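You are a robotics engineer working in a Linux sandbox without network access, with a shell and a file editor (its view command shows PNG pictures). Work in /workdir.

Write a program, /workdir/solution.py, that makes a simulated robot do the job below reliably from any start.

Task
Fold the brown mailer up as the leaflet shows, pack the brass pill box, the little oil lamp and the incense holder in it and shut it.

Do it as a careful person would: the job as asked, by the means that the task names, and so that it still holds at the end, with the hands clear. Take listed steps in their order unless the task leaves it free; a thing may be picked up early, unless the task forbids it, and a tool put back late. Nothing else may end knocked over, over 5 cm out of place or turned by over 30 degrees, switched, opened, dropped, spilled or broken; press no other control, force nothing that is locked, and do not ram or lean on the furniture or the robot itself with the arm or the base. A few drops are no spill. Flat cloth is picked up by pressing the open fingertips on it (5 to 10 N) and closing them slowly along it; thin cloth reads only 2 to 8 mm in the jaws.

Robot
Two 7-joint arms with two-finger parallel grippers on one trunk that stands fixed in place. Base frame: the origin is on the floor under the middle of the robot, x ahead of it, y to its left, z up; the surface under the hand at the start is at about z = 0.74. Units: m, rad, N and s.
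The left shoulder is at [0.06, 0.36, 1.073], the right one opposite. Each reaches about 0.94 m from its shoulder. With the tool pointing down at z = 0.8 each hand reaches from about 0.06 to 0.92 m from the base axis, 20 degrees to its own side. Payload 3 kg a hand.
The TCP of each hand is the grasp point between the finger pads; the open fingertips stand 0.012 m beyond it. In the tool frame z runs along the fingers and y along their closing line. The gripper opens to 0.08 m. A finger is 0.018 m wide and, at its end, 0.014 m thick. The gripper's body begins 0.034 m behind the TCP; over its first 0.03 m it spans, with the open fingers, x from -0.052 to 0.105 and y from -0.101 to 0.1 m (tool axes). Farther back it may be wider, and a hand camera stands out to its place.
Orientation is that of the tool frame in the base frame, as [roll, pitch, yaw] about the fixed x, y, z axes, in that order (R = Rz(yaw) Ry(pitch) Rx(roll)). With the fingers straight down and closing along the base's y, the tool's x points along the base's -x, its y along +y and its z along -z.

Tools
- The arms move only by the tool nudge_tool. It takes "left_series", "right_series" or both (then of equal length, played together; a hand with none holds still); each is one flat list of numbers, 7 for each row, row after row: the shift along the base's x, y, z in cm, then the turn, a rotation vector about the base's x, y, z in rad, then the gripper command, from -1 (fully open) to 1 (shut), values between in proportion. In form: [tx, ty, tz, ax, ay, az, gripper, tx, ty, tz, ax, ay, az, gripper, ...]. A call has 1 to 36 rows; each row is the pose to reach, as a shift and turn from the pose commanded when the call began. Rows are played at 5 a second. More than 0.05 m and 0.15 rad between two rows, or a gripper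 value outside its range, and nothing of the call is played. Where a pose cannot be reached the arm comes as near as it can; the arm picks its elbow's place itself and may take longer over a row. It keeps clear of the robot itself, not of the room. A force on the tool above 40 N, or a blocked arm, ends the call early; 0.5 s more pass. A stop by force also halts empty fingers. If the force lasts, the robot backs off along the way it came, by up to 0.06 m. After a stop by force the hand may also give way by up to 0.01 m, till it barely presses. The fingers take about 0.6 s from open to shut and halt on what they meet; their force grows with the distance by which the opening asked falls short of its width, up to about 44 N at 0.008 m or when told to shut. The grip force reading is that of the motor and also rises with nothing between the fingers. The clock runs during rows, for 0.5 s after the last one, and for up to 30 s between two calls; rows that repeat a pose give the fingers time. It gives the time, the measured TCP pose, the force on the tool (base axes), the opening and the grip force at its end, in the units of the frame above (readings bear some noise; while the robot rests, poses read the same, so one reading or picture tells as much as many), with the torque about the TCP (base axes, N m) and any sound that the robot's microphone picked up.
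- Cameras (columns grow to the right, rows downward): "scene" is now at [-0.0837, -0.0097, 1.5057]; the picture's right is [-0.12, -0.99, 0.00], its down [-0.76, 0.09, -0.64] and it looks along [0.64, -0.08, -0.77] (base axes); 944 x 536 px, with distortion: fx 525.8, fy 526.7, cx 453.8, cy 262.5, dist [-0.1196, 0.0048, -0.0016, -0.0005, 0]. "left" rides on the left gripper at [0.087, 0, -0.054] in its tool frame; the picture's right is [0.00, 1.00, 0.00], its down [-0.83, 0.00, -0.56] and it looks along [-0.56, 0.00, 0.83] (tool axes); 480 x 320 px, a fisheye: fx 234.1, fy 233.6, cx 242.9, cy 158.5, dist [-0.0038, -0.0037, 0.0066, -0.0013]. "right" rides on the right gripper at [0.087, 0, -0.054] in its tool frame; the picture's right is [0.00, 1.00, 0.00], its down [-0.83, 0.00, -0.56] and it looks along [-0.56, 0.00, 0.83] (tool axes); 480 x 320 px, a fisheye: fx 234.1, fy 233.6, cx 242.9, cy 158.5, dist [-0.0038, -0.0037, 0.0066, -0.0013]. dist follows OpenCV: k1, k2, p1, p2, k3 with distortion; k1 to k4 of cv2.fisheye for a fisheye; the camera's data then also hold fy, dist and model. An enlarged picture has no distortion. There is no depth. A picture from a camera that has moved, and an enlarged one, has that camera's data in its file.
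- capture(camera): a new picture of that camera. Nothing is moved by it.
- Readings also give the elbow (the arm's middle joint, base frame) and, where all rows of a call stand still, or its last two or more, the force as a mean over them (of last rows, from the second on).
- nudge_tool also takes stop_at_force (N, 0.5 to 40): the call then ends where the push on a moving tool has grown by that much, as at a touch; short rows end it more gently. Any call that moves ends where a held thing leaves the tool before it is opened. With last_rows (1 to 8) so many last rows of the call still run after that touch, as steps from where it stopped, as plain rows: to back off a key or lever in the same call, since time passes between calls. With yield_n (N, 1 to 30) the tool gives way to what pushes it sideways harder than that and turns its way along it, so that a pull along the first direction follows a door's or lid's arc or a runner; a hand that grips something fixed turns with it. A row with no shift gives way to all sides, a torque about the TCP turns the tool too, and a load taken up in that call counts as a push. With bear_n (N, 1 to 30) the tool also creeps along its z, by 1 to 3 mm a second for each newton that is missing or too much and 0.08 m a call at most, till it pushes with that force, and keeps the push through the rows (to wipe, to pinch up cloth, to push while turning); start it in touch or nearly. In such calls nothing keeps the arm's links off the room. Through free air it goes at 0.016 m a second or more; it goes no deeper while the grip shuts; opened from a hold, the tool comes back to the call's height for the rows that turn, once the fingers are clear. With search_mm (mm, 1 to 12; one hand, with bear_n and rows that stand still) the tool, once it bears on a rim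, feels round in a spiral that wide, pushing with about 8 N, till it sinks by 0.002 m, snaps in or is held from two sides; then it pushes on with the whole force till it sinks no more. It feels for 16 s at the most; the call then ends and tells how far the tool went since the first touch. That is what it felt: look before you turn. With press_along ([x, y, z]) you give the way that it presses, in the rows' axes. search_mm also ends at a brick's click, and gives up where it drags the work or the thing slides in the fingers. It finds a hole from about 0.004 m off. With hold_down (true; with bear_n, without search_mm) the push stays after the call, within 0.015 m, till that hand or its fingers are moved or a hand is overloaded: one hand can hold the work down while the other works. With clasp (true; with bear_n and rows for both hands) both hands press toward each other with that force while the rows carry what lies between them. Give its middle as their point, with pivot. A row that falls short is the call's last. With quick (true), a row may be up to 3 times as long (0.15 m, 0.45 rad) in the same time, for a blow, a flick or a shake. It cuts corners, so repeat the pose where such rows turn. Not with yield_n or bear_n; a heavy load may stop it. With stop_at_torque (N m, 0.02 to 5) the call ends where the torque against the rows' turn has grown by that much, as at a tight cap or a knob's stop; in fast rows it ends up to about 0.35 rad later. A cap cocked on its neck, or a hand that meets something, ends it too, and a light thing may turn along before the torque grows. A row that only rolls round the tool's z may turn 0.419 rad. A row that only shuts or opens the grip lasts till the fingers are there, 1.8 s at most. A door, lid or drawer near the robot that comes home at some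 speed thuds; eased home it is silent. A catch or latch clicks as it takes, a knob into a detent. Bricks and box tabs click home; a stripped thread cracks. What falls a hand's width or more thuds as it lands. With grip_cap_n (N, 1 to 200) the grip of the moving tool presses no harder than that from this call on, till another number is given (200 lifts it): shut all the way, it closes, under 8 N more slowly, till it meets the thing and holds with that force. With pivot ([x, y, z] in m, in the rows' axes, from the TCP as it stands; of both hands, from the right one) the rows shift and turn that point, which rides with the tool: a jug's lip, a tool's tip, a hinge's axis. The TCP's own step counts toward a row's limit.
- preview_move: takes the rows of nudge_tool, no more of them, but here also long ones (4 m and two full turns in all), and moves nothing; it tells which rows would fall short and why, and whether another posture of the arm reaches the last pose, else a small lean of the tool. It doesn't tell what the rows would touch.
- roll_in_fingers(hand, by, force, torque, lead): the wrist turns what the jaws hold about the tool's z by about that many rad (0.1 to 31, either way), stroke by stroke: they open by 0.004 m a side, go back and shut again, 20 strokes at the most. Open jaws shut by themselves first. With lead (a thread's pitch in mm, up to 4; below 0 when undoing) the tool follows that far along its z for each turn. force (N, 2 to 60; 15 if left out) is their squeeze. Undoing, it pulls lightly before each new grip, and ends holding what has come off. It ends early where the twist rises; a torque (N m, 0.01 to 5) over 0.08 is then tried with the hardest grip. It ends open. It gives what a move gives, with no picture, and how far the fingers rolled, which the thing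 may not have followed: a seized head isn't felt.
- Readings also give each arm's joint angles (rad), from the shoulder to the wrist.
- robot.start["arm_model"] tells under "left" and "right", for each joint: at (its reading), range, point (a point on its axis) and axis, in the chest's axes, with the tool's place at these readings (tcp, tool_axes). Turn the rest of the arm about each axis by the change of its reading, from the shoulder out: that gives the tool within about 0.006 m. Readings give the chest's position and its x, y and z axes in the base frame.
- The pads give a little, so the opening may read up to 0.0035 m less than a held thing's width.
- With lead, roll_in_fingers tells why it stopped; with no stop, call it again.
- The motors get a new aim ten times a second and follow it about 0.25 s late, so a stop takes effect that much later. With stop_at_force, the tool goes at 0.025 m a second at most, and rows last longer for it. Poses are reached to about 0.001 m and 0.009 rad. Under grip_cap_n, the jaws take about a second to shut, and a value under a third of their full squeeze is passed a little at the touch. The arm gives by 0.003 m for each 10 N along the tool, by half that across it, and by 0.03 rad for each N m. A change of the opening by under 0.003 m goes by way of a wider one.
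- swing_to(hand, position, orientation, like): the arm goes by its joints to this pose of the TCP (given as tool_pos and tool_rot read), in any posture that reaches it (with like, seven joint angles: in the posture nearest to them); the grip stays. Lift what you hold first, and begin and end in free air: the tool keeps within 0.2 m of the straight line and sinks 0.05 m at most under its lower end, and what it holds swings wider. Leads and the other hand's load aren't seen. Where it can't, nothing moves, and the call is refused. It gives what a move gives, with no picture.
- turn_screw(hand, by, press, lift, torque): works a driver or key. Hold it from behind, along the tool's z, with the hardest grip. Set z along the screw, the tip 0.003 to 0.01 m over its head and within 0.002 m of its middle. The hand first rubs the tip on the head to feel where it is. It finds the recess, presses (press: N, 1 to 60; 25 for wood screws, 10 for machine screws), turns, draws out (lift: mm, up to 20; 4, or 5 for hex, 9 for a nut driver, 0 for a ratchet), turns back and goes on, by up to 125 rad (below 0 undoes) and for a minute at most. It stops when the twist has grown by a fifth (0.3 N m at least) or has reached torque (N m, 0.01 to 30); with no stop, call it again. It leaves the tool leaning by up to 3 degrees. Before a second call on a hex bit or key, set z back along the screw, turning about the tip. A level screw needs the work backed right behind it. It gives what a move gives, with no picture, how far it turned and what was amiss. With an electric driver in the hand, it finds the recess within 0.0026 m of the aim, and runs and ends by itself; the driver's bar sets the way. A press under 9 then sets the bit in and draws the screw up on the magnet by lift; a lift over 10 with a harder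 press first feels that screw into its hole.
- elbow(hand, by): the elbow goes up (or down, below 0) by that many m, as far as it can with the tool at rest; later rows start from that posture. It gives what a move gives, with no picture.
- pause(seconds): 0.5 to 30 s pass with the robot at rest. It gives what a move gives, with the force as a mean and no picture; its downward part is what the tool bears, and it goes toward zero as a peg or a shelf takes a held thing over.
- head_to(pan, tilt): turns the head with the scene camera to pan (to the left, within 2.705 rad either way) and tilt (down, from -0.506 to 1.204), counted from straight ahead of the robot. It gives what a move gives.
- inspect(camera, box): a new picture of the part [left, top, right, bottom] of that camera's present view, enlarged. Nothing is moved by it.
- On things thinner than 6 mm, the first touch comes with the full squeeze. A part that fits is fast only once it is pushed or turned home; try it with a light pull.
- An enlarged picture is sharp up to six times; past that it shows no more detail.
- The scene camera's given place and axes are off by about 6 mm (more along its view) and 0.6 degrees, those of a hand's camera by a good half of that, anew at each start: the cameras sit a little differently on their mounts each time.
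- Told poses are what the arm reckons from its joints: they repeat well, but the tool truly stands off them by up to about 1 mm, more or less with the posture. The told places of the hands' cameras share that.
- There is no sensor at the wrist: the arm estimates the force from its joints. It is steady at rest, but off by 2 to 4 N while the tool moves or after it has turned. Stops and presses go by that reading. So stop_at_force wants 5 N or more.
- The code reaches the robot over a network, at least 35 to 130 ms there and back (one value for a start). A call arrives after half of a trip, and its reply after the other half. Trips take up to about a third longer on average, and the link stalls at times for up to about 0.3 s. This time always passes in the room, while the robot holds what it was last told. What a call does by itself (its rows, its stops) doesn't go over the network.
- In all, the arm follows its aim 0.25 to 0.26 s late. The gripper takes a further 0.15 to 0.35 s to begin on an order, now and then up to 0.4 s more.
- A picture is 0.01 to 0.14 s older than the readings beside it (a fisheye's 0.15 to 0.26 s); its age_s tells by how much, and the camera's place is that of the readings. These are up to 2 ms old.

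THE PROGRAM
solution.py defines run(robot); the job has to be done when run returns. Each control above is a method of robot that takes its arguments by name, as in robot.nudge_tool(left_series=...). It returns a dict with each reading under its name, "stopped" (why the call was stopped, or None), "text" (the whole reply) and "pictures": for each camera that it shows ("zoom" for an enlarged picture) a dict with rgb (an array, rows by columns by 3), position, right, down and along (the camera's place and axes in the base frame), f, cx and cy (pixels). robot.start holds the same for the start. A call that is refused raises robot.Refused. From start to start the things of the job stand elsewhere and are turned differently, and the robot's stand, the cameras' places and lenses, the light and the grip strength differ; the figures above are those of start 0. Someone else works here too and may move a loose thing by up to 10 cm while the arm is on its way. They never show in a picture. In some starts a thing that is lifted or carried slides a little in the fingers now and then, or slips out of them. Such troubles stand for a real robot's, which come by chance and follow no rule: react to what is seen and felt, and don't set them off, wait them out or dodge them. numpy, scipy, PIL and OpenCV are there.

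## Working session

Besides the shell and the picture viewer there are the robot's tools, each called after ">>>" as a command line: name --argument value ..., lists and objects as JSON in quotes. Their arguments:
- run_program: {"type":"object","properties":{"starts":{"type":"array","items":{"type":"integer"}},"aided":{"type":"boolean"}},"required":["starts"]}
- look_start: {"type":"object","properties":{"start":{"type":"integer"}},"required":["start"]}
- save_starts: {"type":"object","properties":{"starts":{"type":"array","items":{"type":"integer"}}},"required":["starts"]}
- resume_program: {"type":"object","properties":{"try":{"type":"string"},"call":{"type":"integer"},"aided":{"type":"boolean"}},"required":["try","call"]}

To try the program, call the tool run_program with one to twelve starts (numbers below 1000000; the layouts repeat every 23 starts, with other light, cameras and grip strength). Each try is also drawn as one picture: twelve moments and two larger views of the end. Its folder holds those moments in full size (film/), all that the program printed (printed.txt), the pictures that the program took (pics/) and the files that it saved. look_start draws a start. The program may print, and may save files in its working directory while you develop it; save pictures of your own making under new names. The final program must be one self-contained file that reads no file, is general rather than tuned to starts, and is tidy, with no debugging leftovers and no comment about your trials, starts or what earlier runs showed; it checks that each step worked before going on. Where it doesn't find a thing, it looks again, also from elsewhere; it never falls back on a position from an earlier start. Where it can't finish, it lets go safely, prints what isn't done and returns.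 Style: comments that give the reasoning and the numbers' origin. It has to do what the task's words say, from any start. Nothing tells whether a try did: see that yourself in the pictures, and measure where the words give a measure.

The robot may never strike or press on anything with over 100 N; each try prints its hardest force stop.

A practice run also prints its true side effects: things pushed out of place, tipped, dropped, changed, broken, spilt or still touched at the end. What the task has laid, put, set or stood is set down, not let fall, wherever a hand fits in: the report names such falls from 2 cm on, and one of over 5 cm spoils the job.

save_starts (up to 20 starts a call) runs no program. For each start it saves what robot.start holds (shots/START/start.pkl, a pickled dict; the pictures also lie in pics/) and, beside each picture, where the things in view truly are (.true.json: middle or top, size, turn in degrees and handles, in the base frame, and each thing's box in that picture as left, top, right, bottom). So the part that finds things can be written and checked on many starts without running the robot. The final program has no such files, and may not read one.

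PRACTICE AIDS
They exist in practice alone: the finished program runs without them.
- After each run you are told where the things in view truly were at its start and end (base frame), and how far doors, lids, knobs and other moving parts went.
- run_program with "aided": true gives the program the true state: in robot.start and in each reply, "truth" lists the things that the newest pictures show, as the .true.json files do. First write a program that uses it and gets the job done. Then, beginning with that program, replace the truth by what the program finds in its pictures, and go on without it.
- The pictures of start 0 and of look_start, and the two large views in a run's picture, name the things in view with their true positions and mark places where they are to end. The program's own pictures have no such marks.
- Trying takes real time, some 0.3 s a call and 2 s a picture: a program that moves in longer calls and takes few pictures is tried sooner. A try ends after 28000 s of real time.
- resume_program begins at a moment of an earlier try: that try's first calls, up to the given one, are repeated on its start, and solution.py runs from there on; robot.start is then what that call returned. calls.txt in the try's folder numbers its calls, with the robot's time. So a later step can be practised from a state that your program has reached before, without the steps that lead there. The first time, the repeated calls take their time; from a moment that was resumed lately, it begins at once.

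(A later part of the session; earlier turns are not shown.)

```bash
cd /workdir; cat dev/a_core.py dev/b_sight.py
```

```text
"""Fold a roll-end mailer from its flat blank, pack three brass things in it and shut it."""
import re
from contextlib import suppress
from functools import partial

import cv2
import numpy as np
from scipy.ndimage import map_coordinates
from scipy.optimize import least_squares
from scipy.spatial.transform import Rotation

LEFT, RIGHT = 1, -1                      # a side is the sign of y (or v) on that side
HAND = {LEFT: "left", RIGHT: "right"}
UP = np.array([0.0, 0.0, 1.0])
TABLE = 0.74                             # height of the table top
OPEN, SHUT = 0.08, 0.0                   # gripper openings
TIP = 0.012                              # the fingertips stand this far beyond the TCP
FINGER_WIDTH, FINGER_THICK = 0.018, 0.0135
HAND_CAMERA = np.array([0.087, 0, -0.054])   # in the tool frame
PILL_BOX, LAMP, HOLDER = "pill box", "oil lamp", "incense holder"


class Failed(Exception):
    """A step did not work and cannot be repeated."""


class Stopped(Failed):
    """A move ended early or missed what it was after."""


def turn(axis, degrees):
    """Rotation matrix about axis 'u', 'v' or 'z' (the first, second, third axis)."""
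    return Rotation.from_rotvec(np.eye(3)["uvz".index(axis)] * np.radians(degrees)).as_matrix()


def upright(heading):
    """Tool axes with the fingers straight down and the hand camera toward this heading."""
    return turn("z", heading) @ np.diag([1.0, -1.0, -1.0])


def aim(side, heading, back=0, out=0):
    """Tool axes for the hand of this side. The heading of its camera counts from straight ahead
    (0) over the hand's own side (90) to the robot (180); the wrist leans by back degrees away
    from the robot and by out degrees to its own side."""
    return turn("u", -side * out) @ turn("v", back) @ upright(side * heading)


def tip_corners(R, width):
    """The outer corners of both fingertips, from the TCP."""
    half = width / 2 + FINGER_THICK
    return np.array([[x * FINGER_WIDTH / 2, y * half, TIP] for x in (-1, 1) for y in (-1, 1)]) @ R.T


def standing(R, width, u, v, z):
    """TCP at which the lowest edge of the fingertips is at (u, v, z)."""
    corners = tip_corners(R, width)
    lowest = corners[corners[:, 2] < corners[:, 2].min() + 1e-4].mean(0)
    return np.array([u, v, z]) - lowest


class Frame:
    """A frame that lies on the table: u runs away from the robot, v to its left."""

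    def __init__(self, x=0.0, y=0.0, yaw=0.0):
        self.x, self.y, self.yaw = float(x), float(y), float(yaw)
        self.origin, self.axes = np.array([x, y, TABLE]), turn("z", yaw)

    def to_base(self, points):
        return self.origin + np.asarray(points, float) @ self.axes.T

    def from_base(self, points):
        return (np.asarray(points, float) - self.origin) @ self.axes

    def toward(self, other, share):
        return Frame(*(a + share * (b - a) for a, b in ((self.x, other.x), (self.y, other.y), (self.yaw, other.yaw))))

    def near(self, other, distance, degrees):
        return np.linalg.norm(self.origin - other.origin) < distance and abs(self.yaw - other.yaw) < degrees


STAY = (None, None, None)                # a way point is (TCP, tool axes, opening); None keeps


class Arms:
    """Plays way points as rows of nudge_tool and keeps track of what was commanded."""

    def __init__(self, robot):
        self.robot, self.reading = robot, robot.start
        self.goal = {}
        self.pressing = set()            # sides whose hand bears on the work
        for side in HAND:
            self.resync(side, self.width(side))

    def position(self, side):
        return np.array(self.reading[HAND[side] + "_tool_pos"])

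    def axes(self, side):
        return Rotation.from_euler("xyz", self.reading[HAND[side] + "_tool_rot"]).as_matrix()

    def width(self, side):
        return self.reading[HAND[side] + "_gripper_width"]

    def force(self, side):
        name = HAND[side]
        return np.array(self.reading.get(name + "_mean force", self.reading[name + "_contact_force"]))

    def resync(self, side, width):
        self.goal[side] = (self.position(side), self.axes(side), width)

    @staticmethod
    def split(side, R):
        """Tool axes as a lean (rotation vector) and a heading. The heading is unwrapped so that
        turning from one to another never passes the stop of the last joint."""
        axis = np.cross(-UP, R[:, 2])
        lean = axis / max(np.linalg.norm(axis), 1e-9) * np.arccos(np.clip(-R[2, 2], -1, 1))
        x = Rotation.from_rotvec(-lean).apply(R[:, 0])
        return lean, side * ((side * np.degrees(np.arctan2(x[1], x[0])) + 60) % 360 - 60)

    def rows(self, paths, step):
        """Cut the way points of one or both hands into equally many short rows."""
        now = {side: self.goal[side] for side in paths}
        rows = {side: [] for side in paths}
        for i in range(max(map(len, paths.values()))):
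            legs, count = {}, 1
            for side, path in paths.items():
                point = path[min(i, len(path) - 1)]
                end = tuple(old if new is None else new for old, new in zip(now[side], point))
                a, b = ((p, *self.split(side, R), w) for p, R, w in (now[side], end))
                angle = np.linalg.norm(b[1] - a[1]) + np.radians(abs(b[2] - a[2]))
                # nudge_tool allows 0.15 rad a row
                count = max(count, int(np.ceil(max(np.linalg.norm(b[0] - a[0]) / step, angle / 0.14))))
                legs[side], now[side] = (a, b), end
            for side, (a, b) in legs.items():
                for t in np.arange(1, count + 1) / count:
                    p, lean, heading, w = (x + t * (y - x) for x, y in zip(a, b))
                    rows[side].append((p, Rotation.from_rotvec(lean).as_matrix() @ upright(heading), w))
        return rows

    def play(self, paths, step=0.035, **options):
        """Move along {side: way points} in the base frame."""
        # A hand that gets no rows slowly lets its push fade, so one that presses always gets some.
        paths = {**{side: [STAY] for side in self.pressing}, **paths}
        rows = self.rows(paths, step)
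        for first in range(0, len(next(iter(rows.values()))), 36):
            series = {}
            for side, all_rows in rows.items():
                p0, R0, _ = self.goal[side]
                series[HAND[side] + "_series"] = [
                    float(number) for p, R, w in all_rows[first:first + 36]
                    for number in (*(p - p0) * 100, *Rotation.from_matrix(R @ R0.T).as_rotvec(),
                                   np.clip(1 - 2 * w / OPEN, -1, 1))]
            self.reading = self.robot.nudge_tool(**series, **options)
            why = self.reading["stopped"] or "out of reach" in self.reading["text"] and "a pose is out of reach"
            last = re.match(r"stopped in row (\d+)", why or "")
            for side, all_rows in rows.items():
                self.goal[side] = all_rows[first:first + (int(last[1]) if last else 36)][-1]
                if why:
                    self.resync(side, self.goal[side][2])
            if why:
                raise Stopped(why)


# The mailer, measured in pictures and by touch. Its frame has the origin on the table under the
# middle of the floor; u runs from the front wall to the lid.
CARD = 0.003
HALF_DEPTH, HALF_WIDTH, WALL = 0.0565, 0.0983, 0.063
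EAR_HINGE, EAR_EDGE, PANEL_EDGE = 0.095, 0.148, 0.23
LID_HINGE, FLAP_HINGE, WING_HINGE, WING_EDGE = 0.1192, 0.229, 0.088, 0.142


def rectangle(u0, u1, v0, v1):
    return [(u0, v0), (u1, v0), (u1, v1), (u0, v1)]


def blank_panels():
    """{panel: (the panel it hangs on, a point of its crease, the crease's direction, outline)}"""
    panels = {
        "floor": (None, (0, 0), (0, 0), rectangle(-HALF_DEPTH, HALF_DEPTH, -HALF_WIDTH, HALF_WIDTH)),
        "front wall": ("floor", (-HALF_DEPTH, 0), (0, 1), rectangle(-HALF_DEPTH - WALL, -HALF_DEPTH, -EAR_HINGE, EAR_HINGE)),
        "back wall": ("floor", (HALF_DEPTH, 0), (0, -1), rectangle(HALF_DEPTH, LID_HINGE, -EAR_HINGE, EAR_HINGE)),
        "lid": ("back wall", (LID_HINGE, 0), (0, -1), rectangle(LID_HINGE, FLAP_HINGE, -WING_HINGE, WING_HINGE)),
        "flap": ("lid", (FLAP_HINGE, 0), (0, -1), [(FLAP_HINGE, -0.083), (0.273, -0.083), (0.287, -0.068),
                                                   (0.287, 0.068), (0.273, 0.083), (FLAP_HINGE, 0.083)])}
    ear = [(0.06, EAR_HINGE), (0.06, EAR_EDGE), (0.102, EAR_EDGE), (0.116, 0.125), (0.117, EAR_HINGE)]
    wing = [(0.122, WING_HINGE), (0.125, 0.101), (0.135, 0.116), (0.15, 0.13), (0.17, WING_EDGE),
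            (0.205, WING_EDGE), (0.224, WING_HINGE)]
    for side, hand in HAND.items():
        for name, parent, outline in (
                ("front ear", "front wall", [(-u, v) for u, v in ear]), ("back ear", "back wall", ear),
                ("wing", "lid", wing), ("side wall", "floor", rectangle(-0.058, 0.058, HALF_WIDTH, 0.1614)),
                ("wall top", hand + " side wall", rectangle(-0.055, 0.055, 0.1614, 0.1681)),
                ("inner wall", hand + " wall top", [(-0.0545, 0.1681), (0.0545, 0.1681), (0.051, PANEL_EDGE), (-0.051, PANEL_EDGE)])):
            panels[hand + " " + name] = (parent, (0, side * outline[0][1]), (side, 0), [(u, side * v) for u, v in outline])
    return panels


PANELS = blank_panels()


def placements(folds):
    """{panel: (rotation, shift)} from the flat blank to the mailer with these folds (degrees)."""
    placed = {None: (np.eye(3), np.zeros(3))}
    for name, (parent, point, direction, _) in PANELS.items():
        bend = Rotation.from_rotvec(np.array([*direction, 0]) * np.radians(folds.get(name, 0))).as_matrix()
        crease, (R, shift) = np.array([*point, CARD / 2]), placed[parent]
        placed[name] = R @ bend, shift + R @ (crease - bend @ crease)
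    return placed


def project(picture, points):
    """Pixels of points of the base frame, by OpenCV's lens models."""
    axes = np.array([picture["right"], picture["down"], picture["along"]])
    x, y, z = np.moveaxis((points - picture["position"]) @ axes.T, -1, 0)
    k, r = picture["dist"], np.hypot(x, y) + 1e-9
    angle = np.arctan2(r, z)
    if picture["model"] == "fisheye":
        scale = angle * np.polyval([*k[::-1], 1], angle ** 2) / r
        x, y = x * scale, y * scale
    else:
        x, y, r2 = x / z, y / z, (r / z) ** 2
        scale = np.polyval([k[4], k[1], k[0], 1], r2)
        x, y = (x * scale + 2 * k[2] * x * y + k[3] * (r2 + 2 * x * x),
                y * scale + 2 * k[3] * x * y + k[2] * (r2 + 2 * y * y))
    pixels = np.stack([picture["f"] * x + picture["cx"], picture["fy"] * y + picture["cy"]], -1)
    # Beyond about 1 rad from the axis the polynomials no longer describe the lenses.
    return np.where(angle[..., None] < 1.0, pixels, -10).astype(np.float32)


class Plan:
    """A picture redrawn as a map of a level plane, with x along its columns and y along its rows.
    Whatever stands above the plane lies on the map like a shadow cast from the camera."""

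    def __init__(self, picture, low, high, pixel, height=0.0):
        self.low, self.pixel, self.z = np.array(low, float), pixel, TABLE + height
        self.camera = np.array(picture["position"])
        self.grid = np.stack(np.meshgrid(*(np.arange(a, b, pixel) for a, b in zip(low, high))), -1)
        pixels = project(picture, np.dstack([self.grid, np.full(self.grid.shape[:2], self.z)]))
        rgb = cv2.GaussianBlur(picture["rgb"].astype(np.float32), (0, 0), 0.6)
        red, green, blue = np.moveaxis(cv2.remap(rgb, pixels, None, cv2.INTER_LINEAR), -1, 0)
        # Shares of the brightness do not change in shadow. Green leads by about 0.08 on the table,
        # by 0 on the white arms and by -0.07 on card and brass; a colour cast shifts all alike.
        total = red + green + blue + 20
        lead = np.minimum(green - red, green - blue) / total
        level = np.median(lead[lead > 0.035]) if (lead > 0.035).any() else 0.08
        self.brown = np.clip(np.maximum((level - lead) / 0.15, (total - 600) / 100), 0, 1).astype(np.float32)   # glare too
        self.table = self.brown < 0.3
        self.blue = (blue - np.maximum(red, green)) / total > 0.06

    def pixels(self, xy):
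        return (np.asarray(xy) - self.low) / self.pixel

    def sample(self, image, xy):
        at = self.pixels(xy)
        return map_coordinates(image.astype(np.float32), [at[..., 1], at[..., 0]], order=1)

    def shadow(self, points):
        rays = points - self.camera
        return self.camera[:2] + rays[..., :2] * (self.z - self.camera[2]) / rays[..., 2:]

    def lifted(self, xy, height):
        """Where a point at this height above the table is whose shadow lies at xy."""
        return self.camera[:2] + (xy - self.camera[:2]) * (self.camera[2] - TABLE - height) / (self.camera[2] - self.z)

    def fill(self, outlines):
        mask = np.zeros(self.table.shape, np.uint8)
        for outline in outlines:
            cv2.fillPoly(mask, [np.round(self.pixels(outline) * 16).astype(np.int32)], 1, shift=4)
        return mask > 0

    def distance(self, mask):
        """Every pixel's distance from the mask."""
        return cv2.distanceTransform((~mask).astype(np.uint8), cv2.DIST_L2, 5) * self.pixel

    def blobs(self, mask, thinnest):
        """The connected parts of the mask that are at least this thick."""
        core = self.distance(~mask) > thinnest / 2
        count, labels = cv2.connectedComponents((self.distance(core) <= thinnest / 2).astype(np.uint8))
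        return [labels == i for i in range(1, count)]

    def faces(self, frame, folds):
        """The shadows of both faces of every panel: {(panel, face): outline}."""
        placed = placements(folds)
        return {(name, z): self.shadow(frame.to_base(np.array([(*p, z) for p in panel[3]]) @ placed[name][0].T + placed[name][1]))
                for name, panel in PANELS.items() for z in (0, CARD)}

    def silhouette(self, frame, folds):
        return self.fill(self.faces(frame, folds).values())

    def table_top(self):
        """The outline of the table: the hull of all large green areas."""
        green = [self.grid[blob] for blob in self.blobs(self.table, 0.04)]
        return cv2.convexHull(np.vstack(green).astype(np.float32))[:, 0] if green else None

    def front_edge(self):
        """The table's front edge as (x at y = 0, slope); the card that hangs over it is an outlier."""
        green = np.any(self.blobs(self.table, 0.01), axis=0)
        rows = np.flatnonzero(green.any(1) & (abs(self.grid[:, 0, 1]) < 0.45))
        x, y = self.grid[rows, green[rows].argmax(1)].T
        return least_squares(lambda q: q[0] + q[1] * y - x + self.pixel / 2, [np.percentile(x, 30), 0], loss="cauchy", f_scale=0.002).x

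    def evidence(self, ground):
        """On the ground 1 for card and -1 for bare table; 0 for all else."""
        return (ground * np.where(self.table, -1, self.brown > 0.7)).astype(np.float32)

    def best_folds(self, ground, frame, folds, names):
        """The folds with those named set, in turn, to the angles whose silhouette fits best.
        Where the silhouette can't tell angles apart, the given one stands."""
        evidence = self.evidence(ground)
        for name in names:
            given = folds.get(name, 0)
            tries = [{**folds, name: angle} for angle in (given, *range(-12, 97, 6))]
            folds = max(tries, key=lambda f: evidence[self.silhouette(frame, f)].sum() - abs(f[name] - given))
        return folds

    def search(self, ground, frame, folds, turns, reach):
        """The frame within reach, and turned by one of these angles, whose silhouette fits best."""
        margin, best = int(reach / self.pixel), (-np.inf, frame)
        evidence = np.pad(self.evidence(ground), margin)
        for angle in turns:
            mask = self.silhouette(Frame(frame.x, frame.y, frame.yaw + angle), folds).astype(np.uint8)
            left, top, width, height = cv2.boundingRect(mask)
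            window = evidence[top:top + height + 2 * margin, left:left + width + 2 * margin]
            scores = cv2.matchTemplate(window, mask[top:top + height, left:left + width].astype(np.float32), cv2.TM_CCORR)
            _, score, _, at = cv2.minMaxLoc(scores)
            if score > best[0]:
                best = score, Frame(*(np.array([frame.x, frame.y]) + (np.array(at) - margin) * self.pixel), frame.yaw + angle)
        return best[1]

    def fit(self, frame, folds, free=()):
        """Refine the frame and the free folds, so that the silhouette lies on the steps from card
        to table. Returns both and the share of the silhouette's rim that lies on such a step."""
        def model(q):
            return Frame(*q[:3]), {**folds, **dict(zip(free, q[3:]))}

        def rim(q):
            """Ten points on each edge of each face, and their edges' directions."""
            corners = list(self.faces(*model(q)).values())
            start, edge = np.vstack(corners), np.vstack([np.roll(c, -1, 0) - c for c in corners])
            return (start[:, None] + np.linspace(0.08, 0.92, 10)[:, None] * edge[:, None]).reshape(-1, 2), edge.repeat(10, 0)
        guess = q = np.array([frame.x, frame.y, frame.yaw, *(folds.get(name, 0) for name in free)])
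        for reach in (0.02, 0.012, 0.006):
            points, edges = rim(q)
            length = np.linalg.norm(edges, axis=1) + 1e-9
            normals = edges[:, ::-1] * [1, -1] / length[:, None]
            inside = self.silhouette(*model(q))
            ahead, behind = (self.sample(inside, points + s * 1.5 * self.pixel * normals) > 0.5 for s in (1, -1))
            on_rim = np.flatnonzero(ahead != behind)
            outward = (normals * np.where(behind, 1, -1)[:, None])[on_rim]
            offsets = np.arange(-reach, reach, 0.0005)
            lines = points[on_rim, None] + offsets[:, None] * outward[:, None]
            drop = self.sample(self.brown, lines - 0.004 * outward[:, None]) - self.sample(self.brown, lines + 0.004 * outward[:, None])
            peak = np.maximum(drop - 0.8 * drop.max(1, keepdims=True), 0) * (abs(offsets - offsets[drop.argmax(1), None]) < 0.004) + 1e-9
            steps = points[on_rim] + ((peak @ offsets) / peak.sum(1))[:, None] * outward
            found = drop.max(1) > 0.45

            def misses(q):
                return ((rim(q)[0][on_rim] - steps) * outward).sum(1)
            # Long edges count for more. A weak pull toward the guess settles what no edge shows.
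            weights = found * np.sqrt(length[on_rim] / 0.1)
            scale = np.array([0.001, 0.001, 0.5] + [1] * len(free))
            q = least_squares(lambda q: np.r_[weights * misses(q), 2e-5 * (q - guess) / scale], q,
                              loss="cauchy", f_scale=reach / 6, x_scale=scale).x
            q[3:] = np.clip(q[3:], guess[3:] - 12, guess[3:] + 12)
        return (*model(q), np.average(found & (abs(misses(q)) < 0.004), weights=length[on_rim]))

    def things(self, ground, card):
        """Middles of the small brass things on the ground, apart from the card."""
        places = []
        for blob in self.blobs(ground & ~self.table & (self.distance(card) > 0.006), 0.012):
            # A thing covers some 15 to 25 square cm, or less where the card hides it.
            if 0.0005 < blob.sum() * self.pixel ** 2 < 0.004 and np.mean(self.brown[blob] > 0.7) > 0.3:
                places.append(self.lifted(self.grid[blob].mean(0), 0.013))
        return places

    def identify(self, xy):
        """From a close view: (which thing is near xy, its middle, the heading of its spout or None)."""
        ring = self.grid[self.blue & (np.linalg.norm(self.grid - xy, axis=-1) < 0.035)]
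        if len(ring) * self.pixel ** 2 > 0.00015:
            return PILL_BOX, self.lifted(np.array(cv2.minEnclosingCircle(ring.astype(np.float32))[0]), 0.019), None
        # The walls of the other two look green, so what is not green is the rim seen from above.
        angles, radii = np.radians(np.arange(0, 360, 5)), np.arange(0.01, 0.04, 0.0005)
        rays = np.c_[np.cos(angles), np.sin(angles)]
        for _ in range(2):
            outside = self.sample(self.brown, xy + radii[:, None] * rays[:, None]) < 0.35
            ends = outside.any(1)
            if ends.mean() < 0.6:
                return None
            rim = (xy + radii[outside.argmax(1), None] * rays)[ends]
            circle = least_squares(lambda q: np.linalg.norm(rim - q[:2], axis=1) - q[2], [*xy, 0.02], loss="cauchy", f_scale=0.0005)
            xy = circle.x[:2]
        bulge = np.maximum(circle.fun - 0.002, 0)
        if np.count_nonzero(bulge) >= 4:
            spout = bulge @ (rim - xy)
            return LAMP, self.lifted(xy, 0.021), np.degrees(np.arctan2(spout[1], spout[0]))
        return HOLDER, self.lifted(xy, 0.009), None
```

```bash
cd /workdir; cat dev/c_job.py dev/d_things.py
```

```text
CLEAR = 0.13           # height of a hand that passes over the walls
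OVERHANG = 0.025       # the front wall is lifted by the part of it that juts over the table's edge
SETTING = [STAY] * 36  # a crease takes its set in some 7 s; it then keeps three fifths of its fold


class Bench(Arms):
    """Knows where the mailer is and how it is folded; moves the hands in its frame."""

    def __init__(self, robot):
        super().__init__(robot)
        self.box, self.folds = Frame(0.6, 0, 0), {}
        self.camera_error = Frame()      # shift and turn that make the scene camera agree with the arms
        self.plan = self.ground = self.table_top = None
        self.held_at = None              # the frame in which a hand has left the mailer, if one has
        self.empty = []                  # places where a close look has found no thing
        self.hold = None                 # how a thing is held: (height of the fingertips on it, lean)

    def go(self, paths, **options):
        """Move along {side: way points} in the mailer's frame."""
        box = self.box
        self.play({side: [(None if p is None else box.to_base(p), None if R is None else box.axes @ R, w)
                          for p, R, w in path] for side, path in paths.items()}, **options)

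    def at(self, side):
        """Commanded TCP in the mailer's frame."""
        return self.box.from_base(self.goal[side][0])

    def over(self, side, p, R, width, height=CLEAR):
        """Way points that lift a hand, take it over p and turn it there."""
        here = self.at(side)
        return [(np.array([*here[:2], max(here[2], height)]), None, None), (np.array([*p[:2], height]), R, width)]

    def stand_back(self, *sides):
        """Take the hands out of the scene camera's view of the table."""
        self.pressing -= set(sides)
        places = {side: np.array([0.42, side * 0.52, TABLE + 0.2]) for side in sides}
        with suppress(Stopped):
            self.go({side: self.over(side, self.box.from_base(p), self.box.axes.T @ aim(side, 180), OPEN, 0.2)
                     for side, p in places.items()}, step=0.045)
        # Over many moves an arm winds its upper joints up and its elbow drifts into the picture.
        for side, p in places.items():
            name = HAND[side] + "_joint angles"
            if abs(self.reading[name][0]) > 1.2 or np.linalg.norm(self.position(side) - p) > 0.02:
                with suppress(self.robot.Refused):
                    self.reading = self.robot.swing_to(hand=HAND[side], position=p.tolist(), orientation=[np.pi, 0, np.pi],
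                                                       like=self.robot.start[name])
                    self.resync(side, OPEN)

    def withdraw(self):
        """After a mishap: let go and draw both hands back along their fingers."""
        self.pressing.clear()
        self.held_at = None
        for side in HAND:
            self.resync(side, min(OPEN, self.width(side) + 0.025))
        with suppress(Stopped):
            self.play({side: [STAY] * 5 for side in HAND}, grip_cap_n=200)
        for side in HAND:
            with suppress(Stopped):
                self.play({side: [(self.position(side) - 0.07 * self.axes(side)[:, 2], None, None)]}, step=0.015)

    def view_scene(self):
        picture = dict(self.robot.capture(camera="scene")["pictures"]["scene"])
        picture["position"] = self.camera_error.to_base(picture["position"] - TABLE * UP)
        for axis in ("right", "down", "along"):
            picture[axis] = self.camera_error.axes @ picture[axis]
        self.plan = Plan(picture, (0.2, -0.85), (1.25, 0.85), 0.002)
        self.table_top = self.plan.table_top()
        self.ground = self.plan.fill([self.table_top])

    def view_hand(self, side, centre, reach, pixel, height=0.0):
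        picture = self.robot.capture(camera=HAND[side])["pictures"][HAND[side]]
        return Plan(picture, centre[:2] - reach, centre[:2] + reach, pixel, height)

    def look(self, *free):
        """Find the mailer anew in the scene picture, and measure the folds of the panels named."""
        self.stand_back(LEFT, RIGHT)
        for pan in (0.0, 0.3, -0.3):
            if not np.allclose(self.reading["head pan, tilt"], (pan, 0.86), atol=0.01):
                self.reading = self.robot.head_to(pan=pan, tilt=0.86)
            self.view_scene()
            plan = self.plan
            for search in (False, True):
                box = plan.search(self.ground, self.box, self.folds, range(-60, 61, 4), 0.35) if search else self.box
                box, folds, share = plan.fit(box, plan.best_folds(self.ground, box, self.folds, free), free)
                self.seen(box, folds, free, share)
                if share > 0.55:
                    self.box, self.folds = box, folds
                    held, self.held_at = self.held_at, None
                    if held and box.near(held, 0.008, 2):       # a pinched wall is free only along itself
                        self.calibrate(Frame(held.x, box.y, held.yaw))
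                    return
        raise Failed("the mailer is not to be seen in the shape that it should have")

    def look_from_left(self, *names):
        """Measure folds that the scene camera sees only against other card."""
        R = aim(LEFT, 90, out=30)
        p = np.array([0.03, 0.25, 0.28]) - R @ HAND_CAMERA
        self.go({LEFT: self.over(LEFT, p + [-0.05, 0.1, 0], R, OPEN, p[2]) + [(p, R, OPEN), STAY, STAY]})
        plan = self.view_hand(LEFT, self.box.origin, 0.45, 0.002)
        box = plan.fit(self.box, self.folds)[0]         # takes up this camera's own error
        self.folds = plan.best_folds(plan.fill([self.table_top]), box, self.folds, names)
        self.log('from left ' + str({n: self.folds[n] for n in names}))

    def calibrate(self, known):
        """The mailer, just seen, is known to lie at this frame: correct the scene camera by that."""
        error = self.camera_error
        self.camera_error = Frame(*known.to_base(self.box.from_base(error.origin))[:2], error.yaw + known.yaw - self.box.yaw)
        self.box = known
        self.view_scene(); self.seen(known, {}, (), 9)

    def press(self, side, u, v, R, width, depth):
        """Hold the card down with the fingertips; the arm's give turns depth into some 3 N per mm."""
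        p = standing(R, width, u, v, CARD)
        self.go({side: self.over(side, p, R, width) + [(p + 0.004 * UP, R, width), STAY]})
        self.go({side: [(p - depth * UP, R, width), STAY]}, step=0.002)
        self.pressing.add(side)

    def let_go(self, side):
        self.pressing.discard(side)
        self.go({side: [(self.at(side) + 0.02 * UP, None, None)]}, step=0.01)


# thing: (its width, height of the fingertips on it, lean of the hand, its place (u, v) in the box).
# The hand's body rests on the side walls when the fingertips are 0.02 m up, so the things are
# held high; only the holder has no flanks but those of its base. The places leave the flap and
# the wings free, and the lean keeps the back of the hand off the upright lid.
THINGS = {HOLDER: (0.040, 0.004, 0, (-0.018, 0.0)),
          LAMP: (0.042, 0.013, 14, (0.012, -0.036)),
          PILL_BOX: (0.045, 0.012, 14, (0.012, 0.036))}
REACH = 0.77           # of an upright hand on the table, from under its shoulder
WRIST = 0.22           # from the fingertips to the middle of the wrist


def from_shoulder(side, xy):
    return xy - np.array([0.06, side * 0.36])


class Handling(Bench):
    """Finds, moves and packs the brass things."""

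    def loose_things(self):
        """Where things lie on the table in the last scene picture."""
        plan = self.plan
        places = plan.things(plan.distance(~self.ground) > 0.008, plan.silhouette(self.box, self.folds))
        return [p for p in places if sum(np.linalg.norm(p - q) < 0.03 for q in self.empty) < 2]

    def examine(self, side, xy):
        """Look at the thing near xy with the hand camera: (which it is, its middle, its spout's
        heading), or None. Two views with the wrist turned show the camera's own error, as that
        turns with the wrist; and they differ by more if the thing has just been moved."""
        for _ in range(4):
            views, turns = [], [turn("z", side * angle)[:2, :2] for angle in (30, -30)]
            arm = from_shoulder(side, xy)
            station = xy - arm * max(0, 1 - REACH / np.linalg.norm(arm))
            for angle in (30, -30):
                self.go({side: self.over(side, self.box.from_base([*station, 0]), self.box.axes.T @ aim(side, 180 + angle), OPEN) + [STAY] * 2})
                plan = self.view_hand(side, xy, 0.14, 0.001, 0.015)
                ground = plan.distance(~plan.fill([self.table_top])) > 0.005
                near = plan.things(ground, plan.distance(plan.silhouette(self.box, self.folds)) < 0.008)
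                view = near and plan.identify(min(near, key=lambda p: np.linalg.norm(p - xy)))
                if not view:
                    return None
                views.append(view)
                if np.linalg.norm(view[1] - xy) > 0.03:
                    break
            else:
                error = np.linalg.solve(turns[0] - turns[1], views[0][1] - views[1][1])
                self.examined(views, error, view[1] - turns[1] @ error)
                if views[0][0] == view[0] and np.linalg.norm(error) < 0.009:
                    return view[0], view[1] - turns[1] @ error, view[2]
            xy = view[1]
        return None

    def pick_up(self, side, thing, xy, spout, to):
        """Grip the examined thing and lift it for the way to the given place. Returns how high."""
        width, height, lean, _ = THINGS[thing]
        beyond = np.linalg.norm(from_shoulder(side, xy)) - REACH
        if beyond > 0:
            # Leaning reaches farther; at 22 degrees the hand camera would touch the table.
            lean = np.clip(np.degrees(beyond / WRIST) + 2, lean, 20)
            height = max(height, 0.003 + FINGER_WIDTH / 2 * np.radians(lean))
        if spout is not None:
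            heading = (spout - self.box.yaw + 90) % 180 - 90      # the jaws take the rim beside the spout
        else:
            others = [p for p in self.loose_things() if np.linalg.norm(p - xy) > 0.035] + [xy + 1]

            def room(angle):
                jaw = 0.042 * turn("z", self.box.yaw + angle)[:2, 1]
                return min(0.05, *(np.linalg.norm(xy + s * jaw - p) for s in (1, -1) for p in others))
            angles = (-self.box.yaw,) if beyond > 0 else (0, 30, -30, 60, -60, 90)
            heading = max(angles, key=room)
        R, opening = turn("z", heading) @ aim(side, 180, back=-lean), width + 0.025
        p = self.box.from_base([*xy, TABLE + height]) - TIP * R[:, 2]
        self.go({side: [(p + 0.07 * UP, R, opening), (p + 0.028 * UP, R, opening), STAY]})
        self.go({side: [(p, R, opening)]}, step=0.007, stop_at_force=10)
        self.go({side: [STAY, (p, R, SHUT)] + [STAY] * 6}, grip_cap_n=25); self.log('gripped ' + thing)
        if abs(self.width(side) - width) > 0.006:
            raise Stopped("the fingers missed the " + thing)
        self.hold = height, lean
        lift = self.headroom(xy, to)
        self.go({side: [(p + 0.008 * UP, R, SHUT), STAY, (p + lift * UP, R, SHUT)]}, step=0.004)
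        return lift

    def carry(self, side, places, **options):
        """Take the held thing through these (u, v, height of its foot), turning the wrist straight."""
        height, lean = self.hold
        R = aim(side, 180, back=-lean)
        self.go({side: [(np.array([u, v, z + height]) - TIP * R[:, 2], R, SHUT) for u, v, z in places]}, **options)

    def release(self, side, opening, lift):
        self.go({side: [STAY, (None, None, opening)] + [STAY] * 3}, grip_cap_n=200)
        self.go({side: [(self.at(side) + lift * UP, None, None)]}, step=0.02)

    def headroom(self, xy, to):
        """Things are carried just over the table, unless the way leads over another one."""
        way = np.linspace(xy, to, 30)
        crossed = any(np.linalg.norm(way - p, axis=1).min() < 0.085 for p in self.loose_things() if np.linalg.norm(p - xy) > 0.035)
        return 0.03 if crossed else 0.008

    def work_area(self, target):
        """Where no thing may lie: on the blank's way to the target, and where hands pass low."""
        plan, box = self.plan, self.box
        u, v, _ = np.moveaxis(target.from_base(np.dstack([plan.grid, np.zeros(plan.grid.shape[:2])])), -1, 0)
        swept = plan.fill([box.to_base([(*p, 0) for p in rectangle(-0.09, 0.09, -0.185, 0.185)])[:, :2]])
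        for t in np.linspace(0, 1, 8):
            swept |= plan.silhouette(box.toward(target, t), self.folds)
        return (plan.distance(swept) < 0.055) | (abs(v) < np.where(u < 0.06, 0.385, 0.31))

    def parking_place(self, xy, area):
        """The free place nearest to xy, well off the table's edges, the leaflet and other things."""
        plan = self.plan
        card = plan.distance(plan.silhouette(self.box, self.folds)) < 0.02
        large = [blob for blob in plan.blobs(~plan.table & ~card & self.ground, 0.07)] + [np.zeros_like(card)]
        free = ((plan.distance(area) > 0.02) & (plan.distance(~self.ground) > 0.06) & (plan.grid[..., 0] < 0.78)
                & (plan.distance(np.any(large, axis=0)) > 0.12) & (plan.grid[..., 1] * xy[1] > 0))
        for p in self.loose_things():
            if np.linalg.norm(p - xy) > 0.035:
                free &= np.linalg.norm(plan.grid - p, axis=-1) > 0.1
        if not free.any():
            raise Failed("there is no free place to put a thing aside")
        return plan.grid[free][np.linalg.norm(plan.grid[free] - xy, axis=1).argmin()]

    def handle(self, xy, destination):
        """Pick up the thing near xy and hand it to destination(side, thing, its place). If it is
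        gone or slips, the hand withdraws; the next look shows where it is."""
        side = LEFT if xy[1] > 0 else RIGHT
        try:
            found = self.examine(side, xy)
            if found:
                destination(side, *found)
            else:
                self.empty.append(xy)
        except Stopped as why:
            print("trying again:", why)
            self.release(side, self.width(side) + 0.007, 0.06)

    def make_room(self, target):
        """Put aside the things that lie where the folding needs room."""
        def put_aside(side, thing, xy, spout):
            place = self.parking_place(xy, area)
            u, v, _ = self.box.from_base([*place, 0])
            lift = self.pick_up(side, thing, xy, spout, place)
            self.carry(side, [(u, v, lift)], step=0.025)
            self.carry(side, [(u, v, 0.001)], step=0.006)
            self.release(side, THINGS[thing][0] + 0.025, 0.05)
        for _ in range(10):
            area = self.work_area(target)
            in_the_way = [p for p in self.loose_things() if self.plan.sample(area, p[None])[0] > 0.5]
            if not in_the_way:
                return
            self.handle(max(in_the_way, key=lambda p: abs(p[1])), put_aside)
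            self.look()
        raise Failed("a thing is still in the way")

    def hidden_things(self):
        """Search the table from above with the hand cameras, which also see behind the mailer."""
        places = []
        for side in HAND:
            self.go({side: self.over(side, [0.1, side * 0.3], aim(side, 150), OPEN, 0.3) + [STAY] * 2})
            plan = self.view_hand(side, self.box.to_base([0.2, side * 0.3, 0]), 0.45, 0.002)
            places += plan.things(plan.distance(~plan.fill([self.table_top])) > 0.008, plan.silhouette(self.box, self.folds))
            self.stand_back(side)
        return places

    def pack(self):
        """The holder goes in first, since the fingers that bring the others pass over its base."""
        packed, known = set(), []

        def put_in(side, thing, xy, spout):
            known.append((thing, xy))
            packed.discard(thing)
            if thing != HOLDER and HOLDER not in packed and len(known) < 6:
                return
            u, v = THINGS[thing][3]
            beside = (-0.01, side * 0.29)
            lift = self.pick_up(side, thing, xy, spout, self.box.to_base([*beside, 0])[:2])
            # A thing may slip, so it stays low until it has to pass over the wall.
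            self.carry(side, [(*beside, lift), (-0.01, side * 0.22, 0.02), (-0.01, side * 0.17, 0.04),
                              (-0.01, side * 0.15, 0.078)], step=0.025)
            packed.add(thing)            # from here on, what slips falls into the box or is seen again
            self.carry(side, [(-0.01, v, 0.078), (u, v, 0.05)], step=0.025)
            height, lean = self.hold
            self.carry(side, [(u, v, 0.021 + 0.00037 * lean - height)], step=0.008); self.log('down')
            self.release(side, self.width(side) + 0.007, 0.07)
            self.go({side: [(np.array([-0.02, side * 0.28, CLEAR]), aim(side, 180), None)]})
        for _ in range(12):
            loose = self.loose_things() or (len(packed) < len(THINGS) and self.hidden_things())
            if not loose:
                break
            waiting = [p for p in loose if HOLDER in packed or not any(t != HOLDER and np.linalg.norm(p - xy) < 0.03 for t, xy in known)]
            self.handle(min(waiting or loose, key=lambda p: p[1]), put_in)
            self.look("lid")
        if loose or len(packed) < len(THINGS):
            raise Failed("not all things are found and packed")
```

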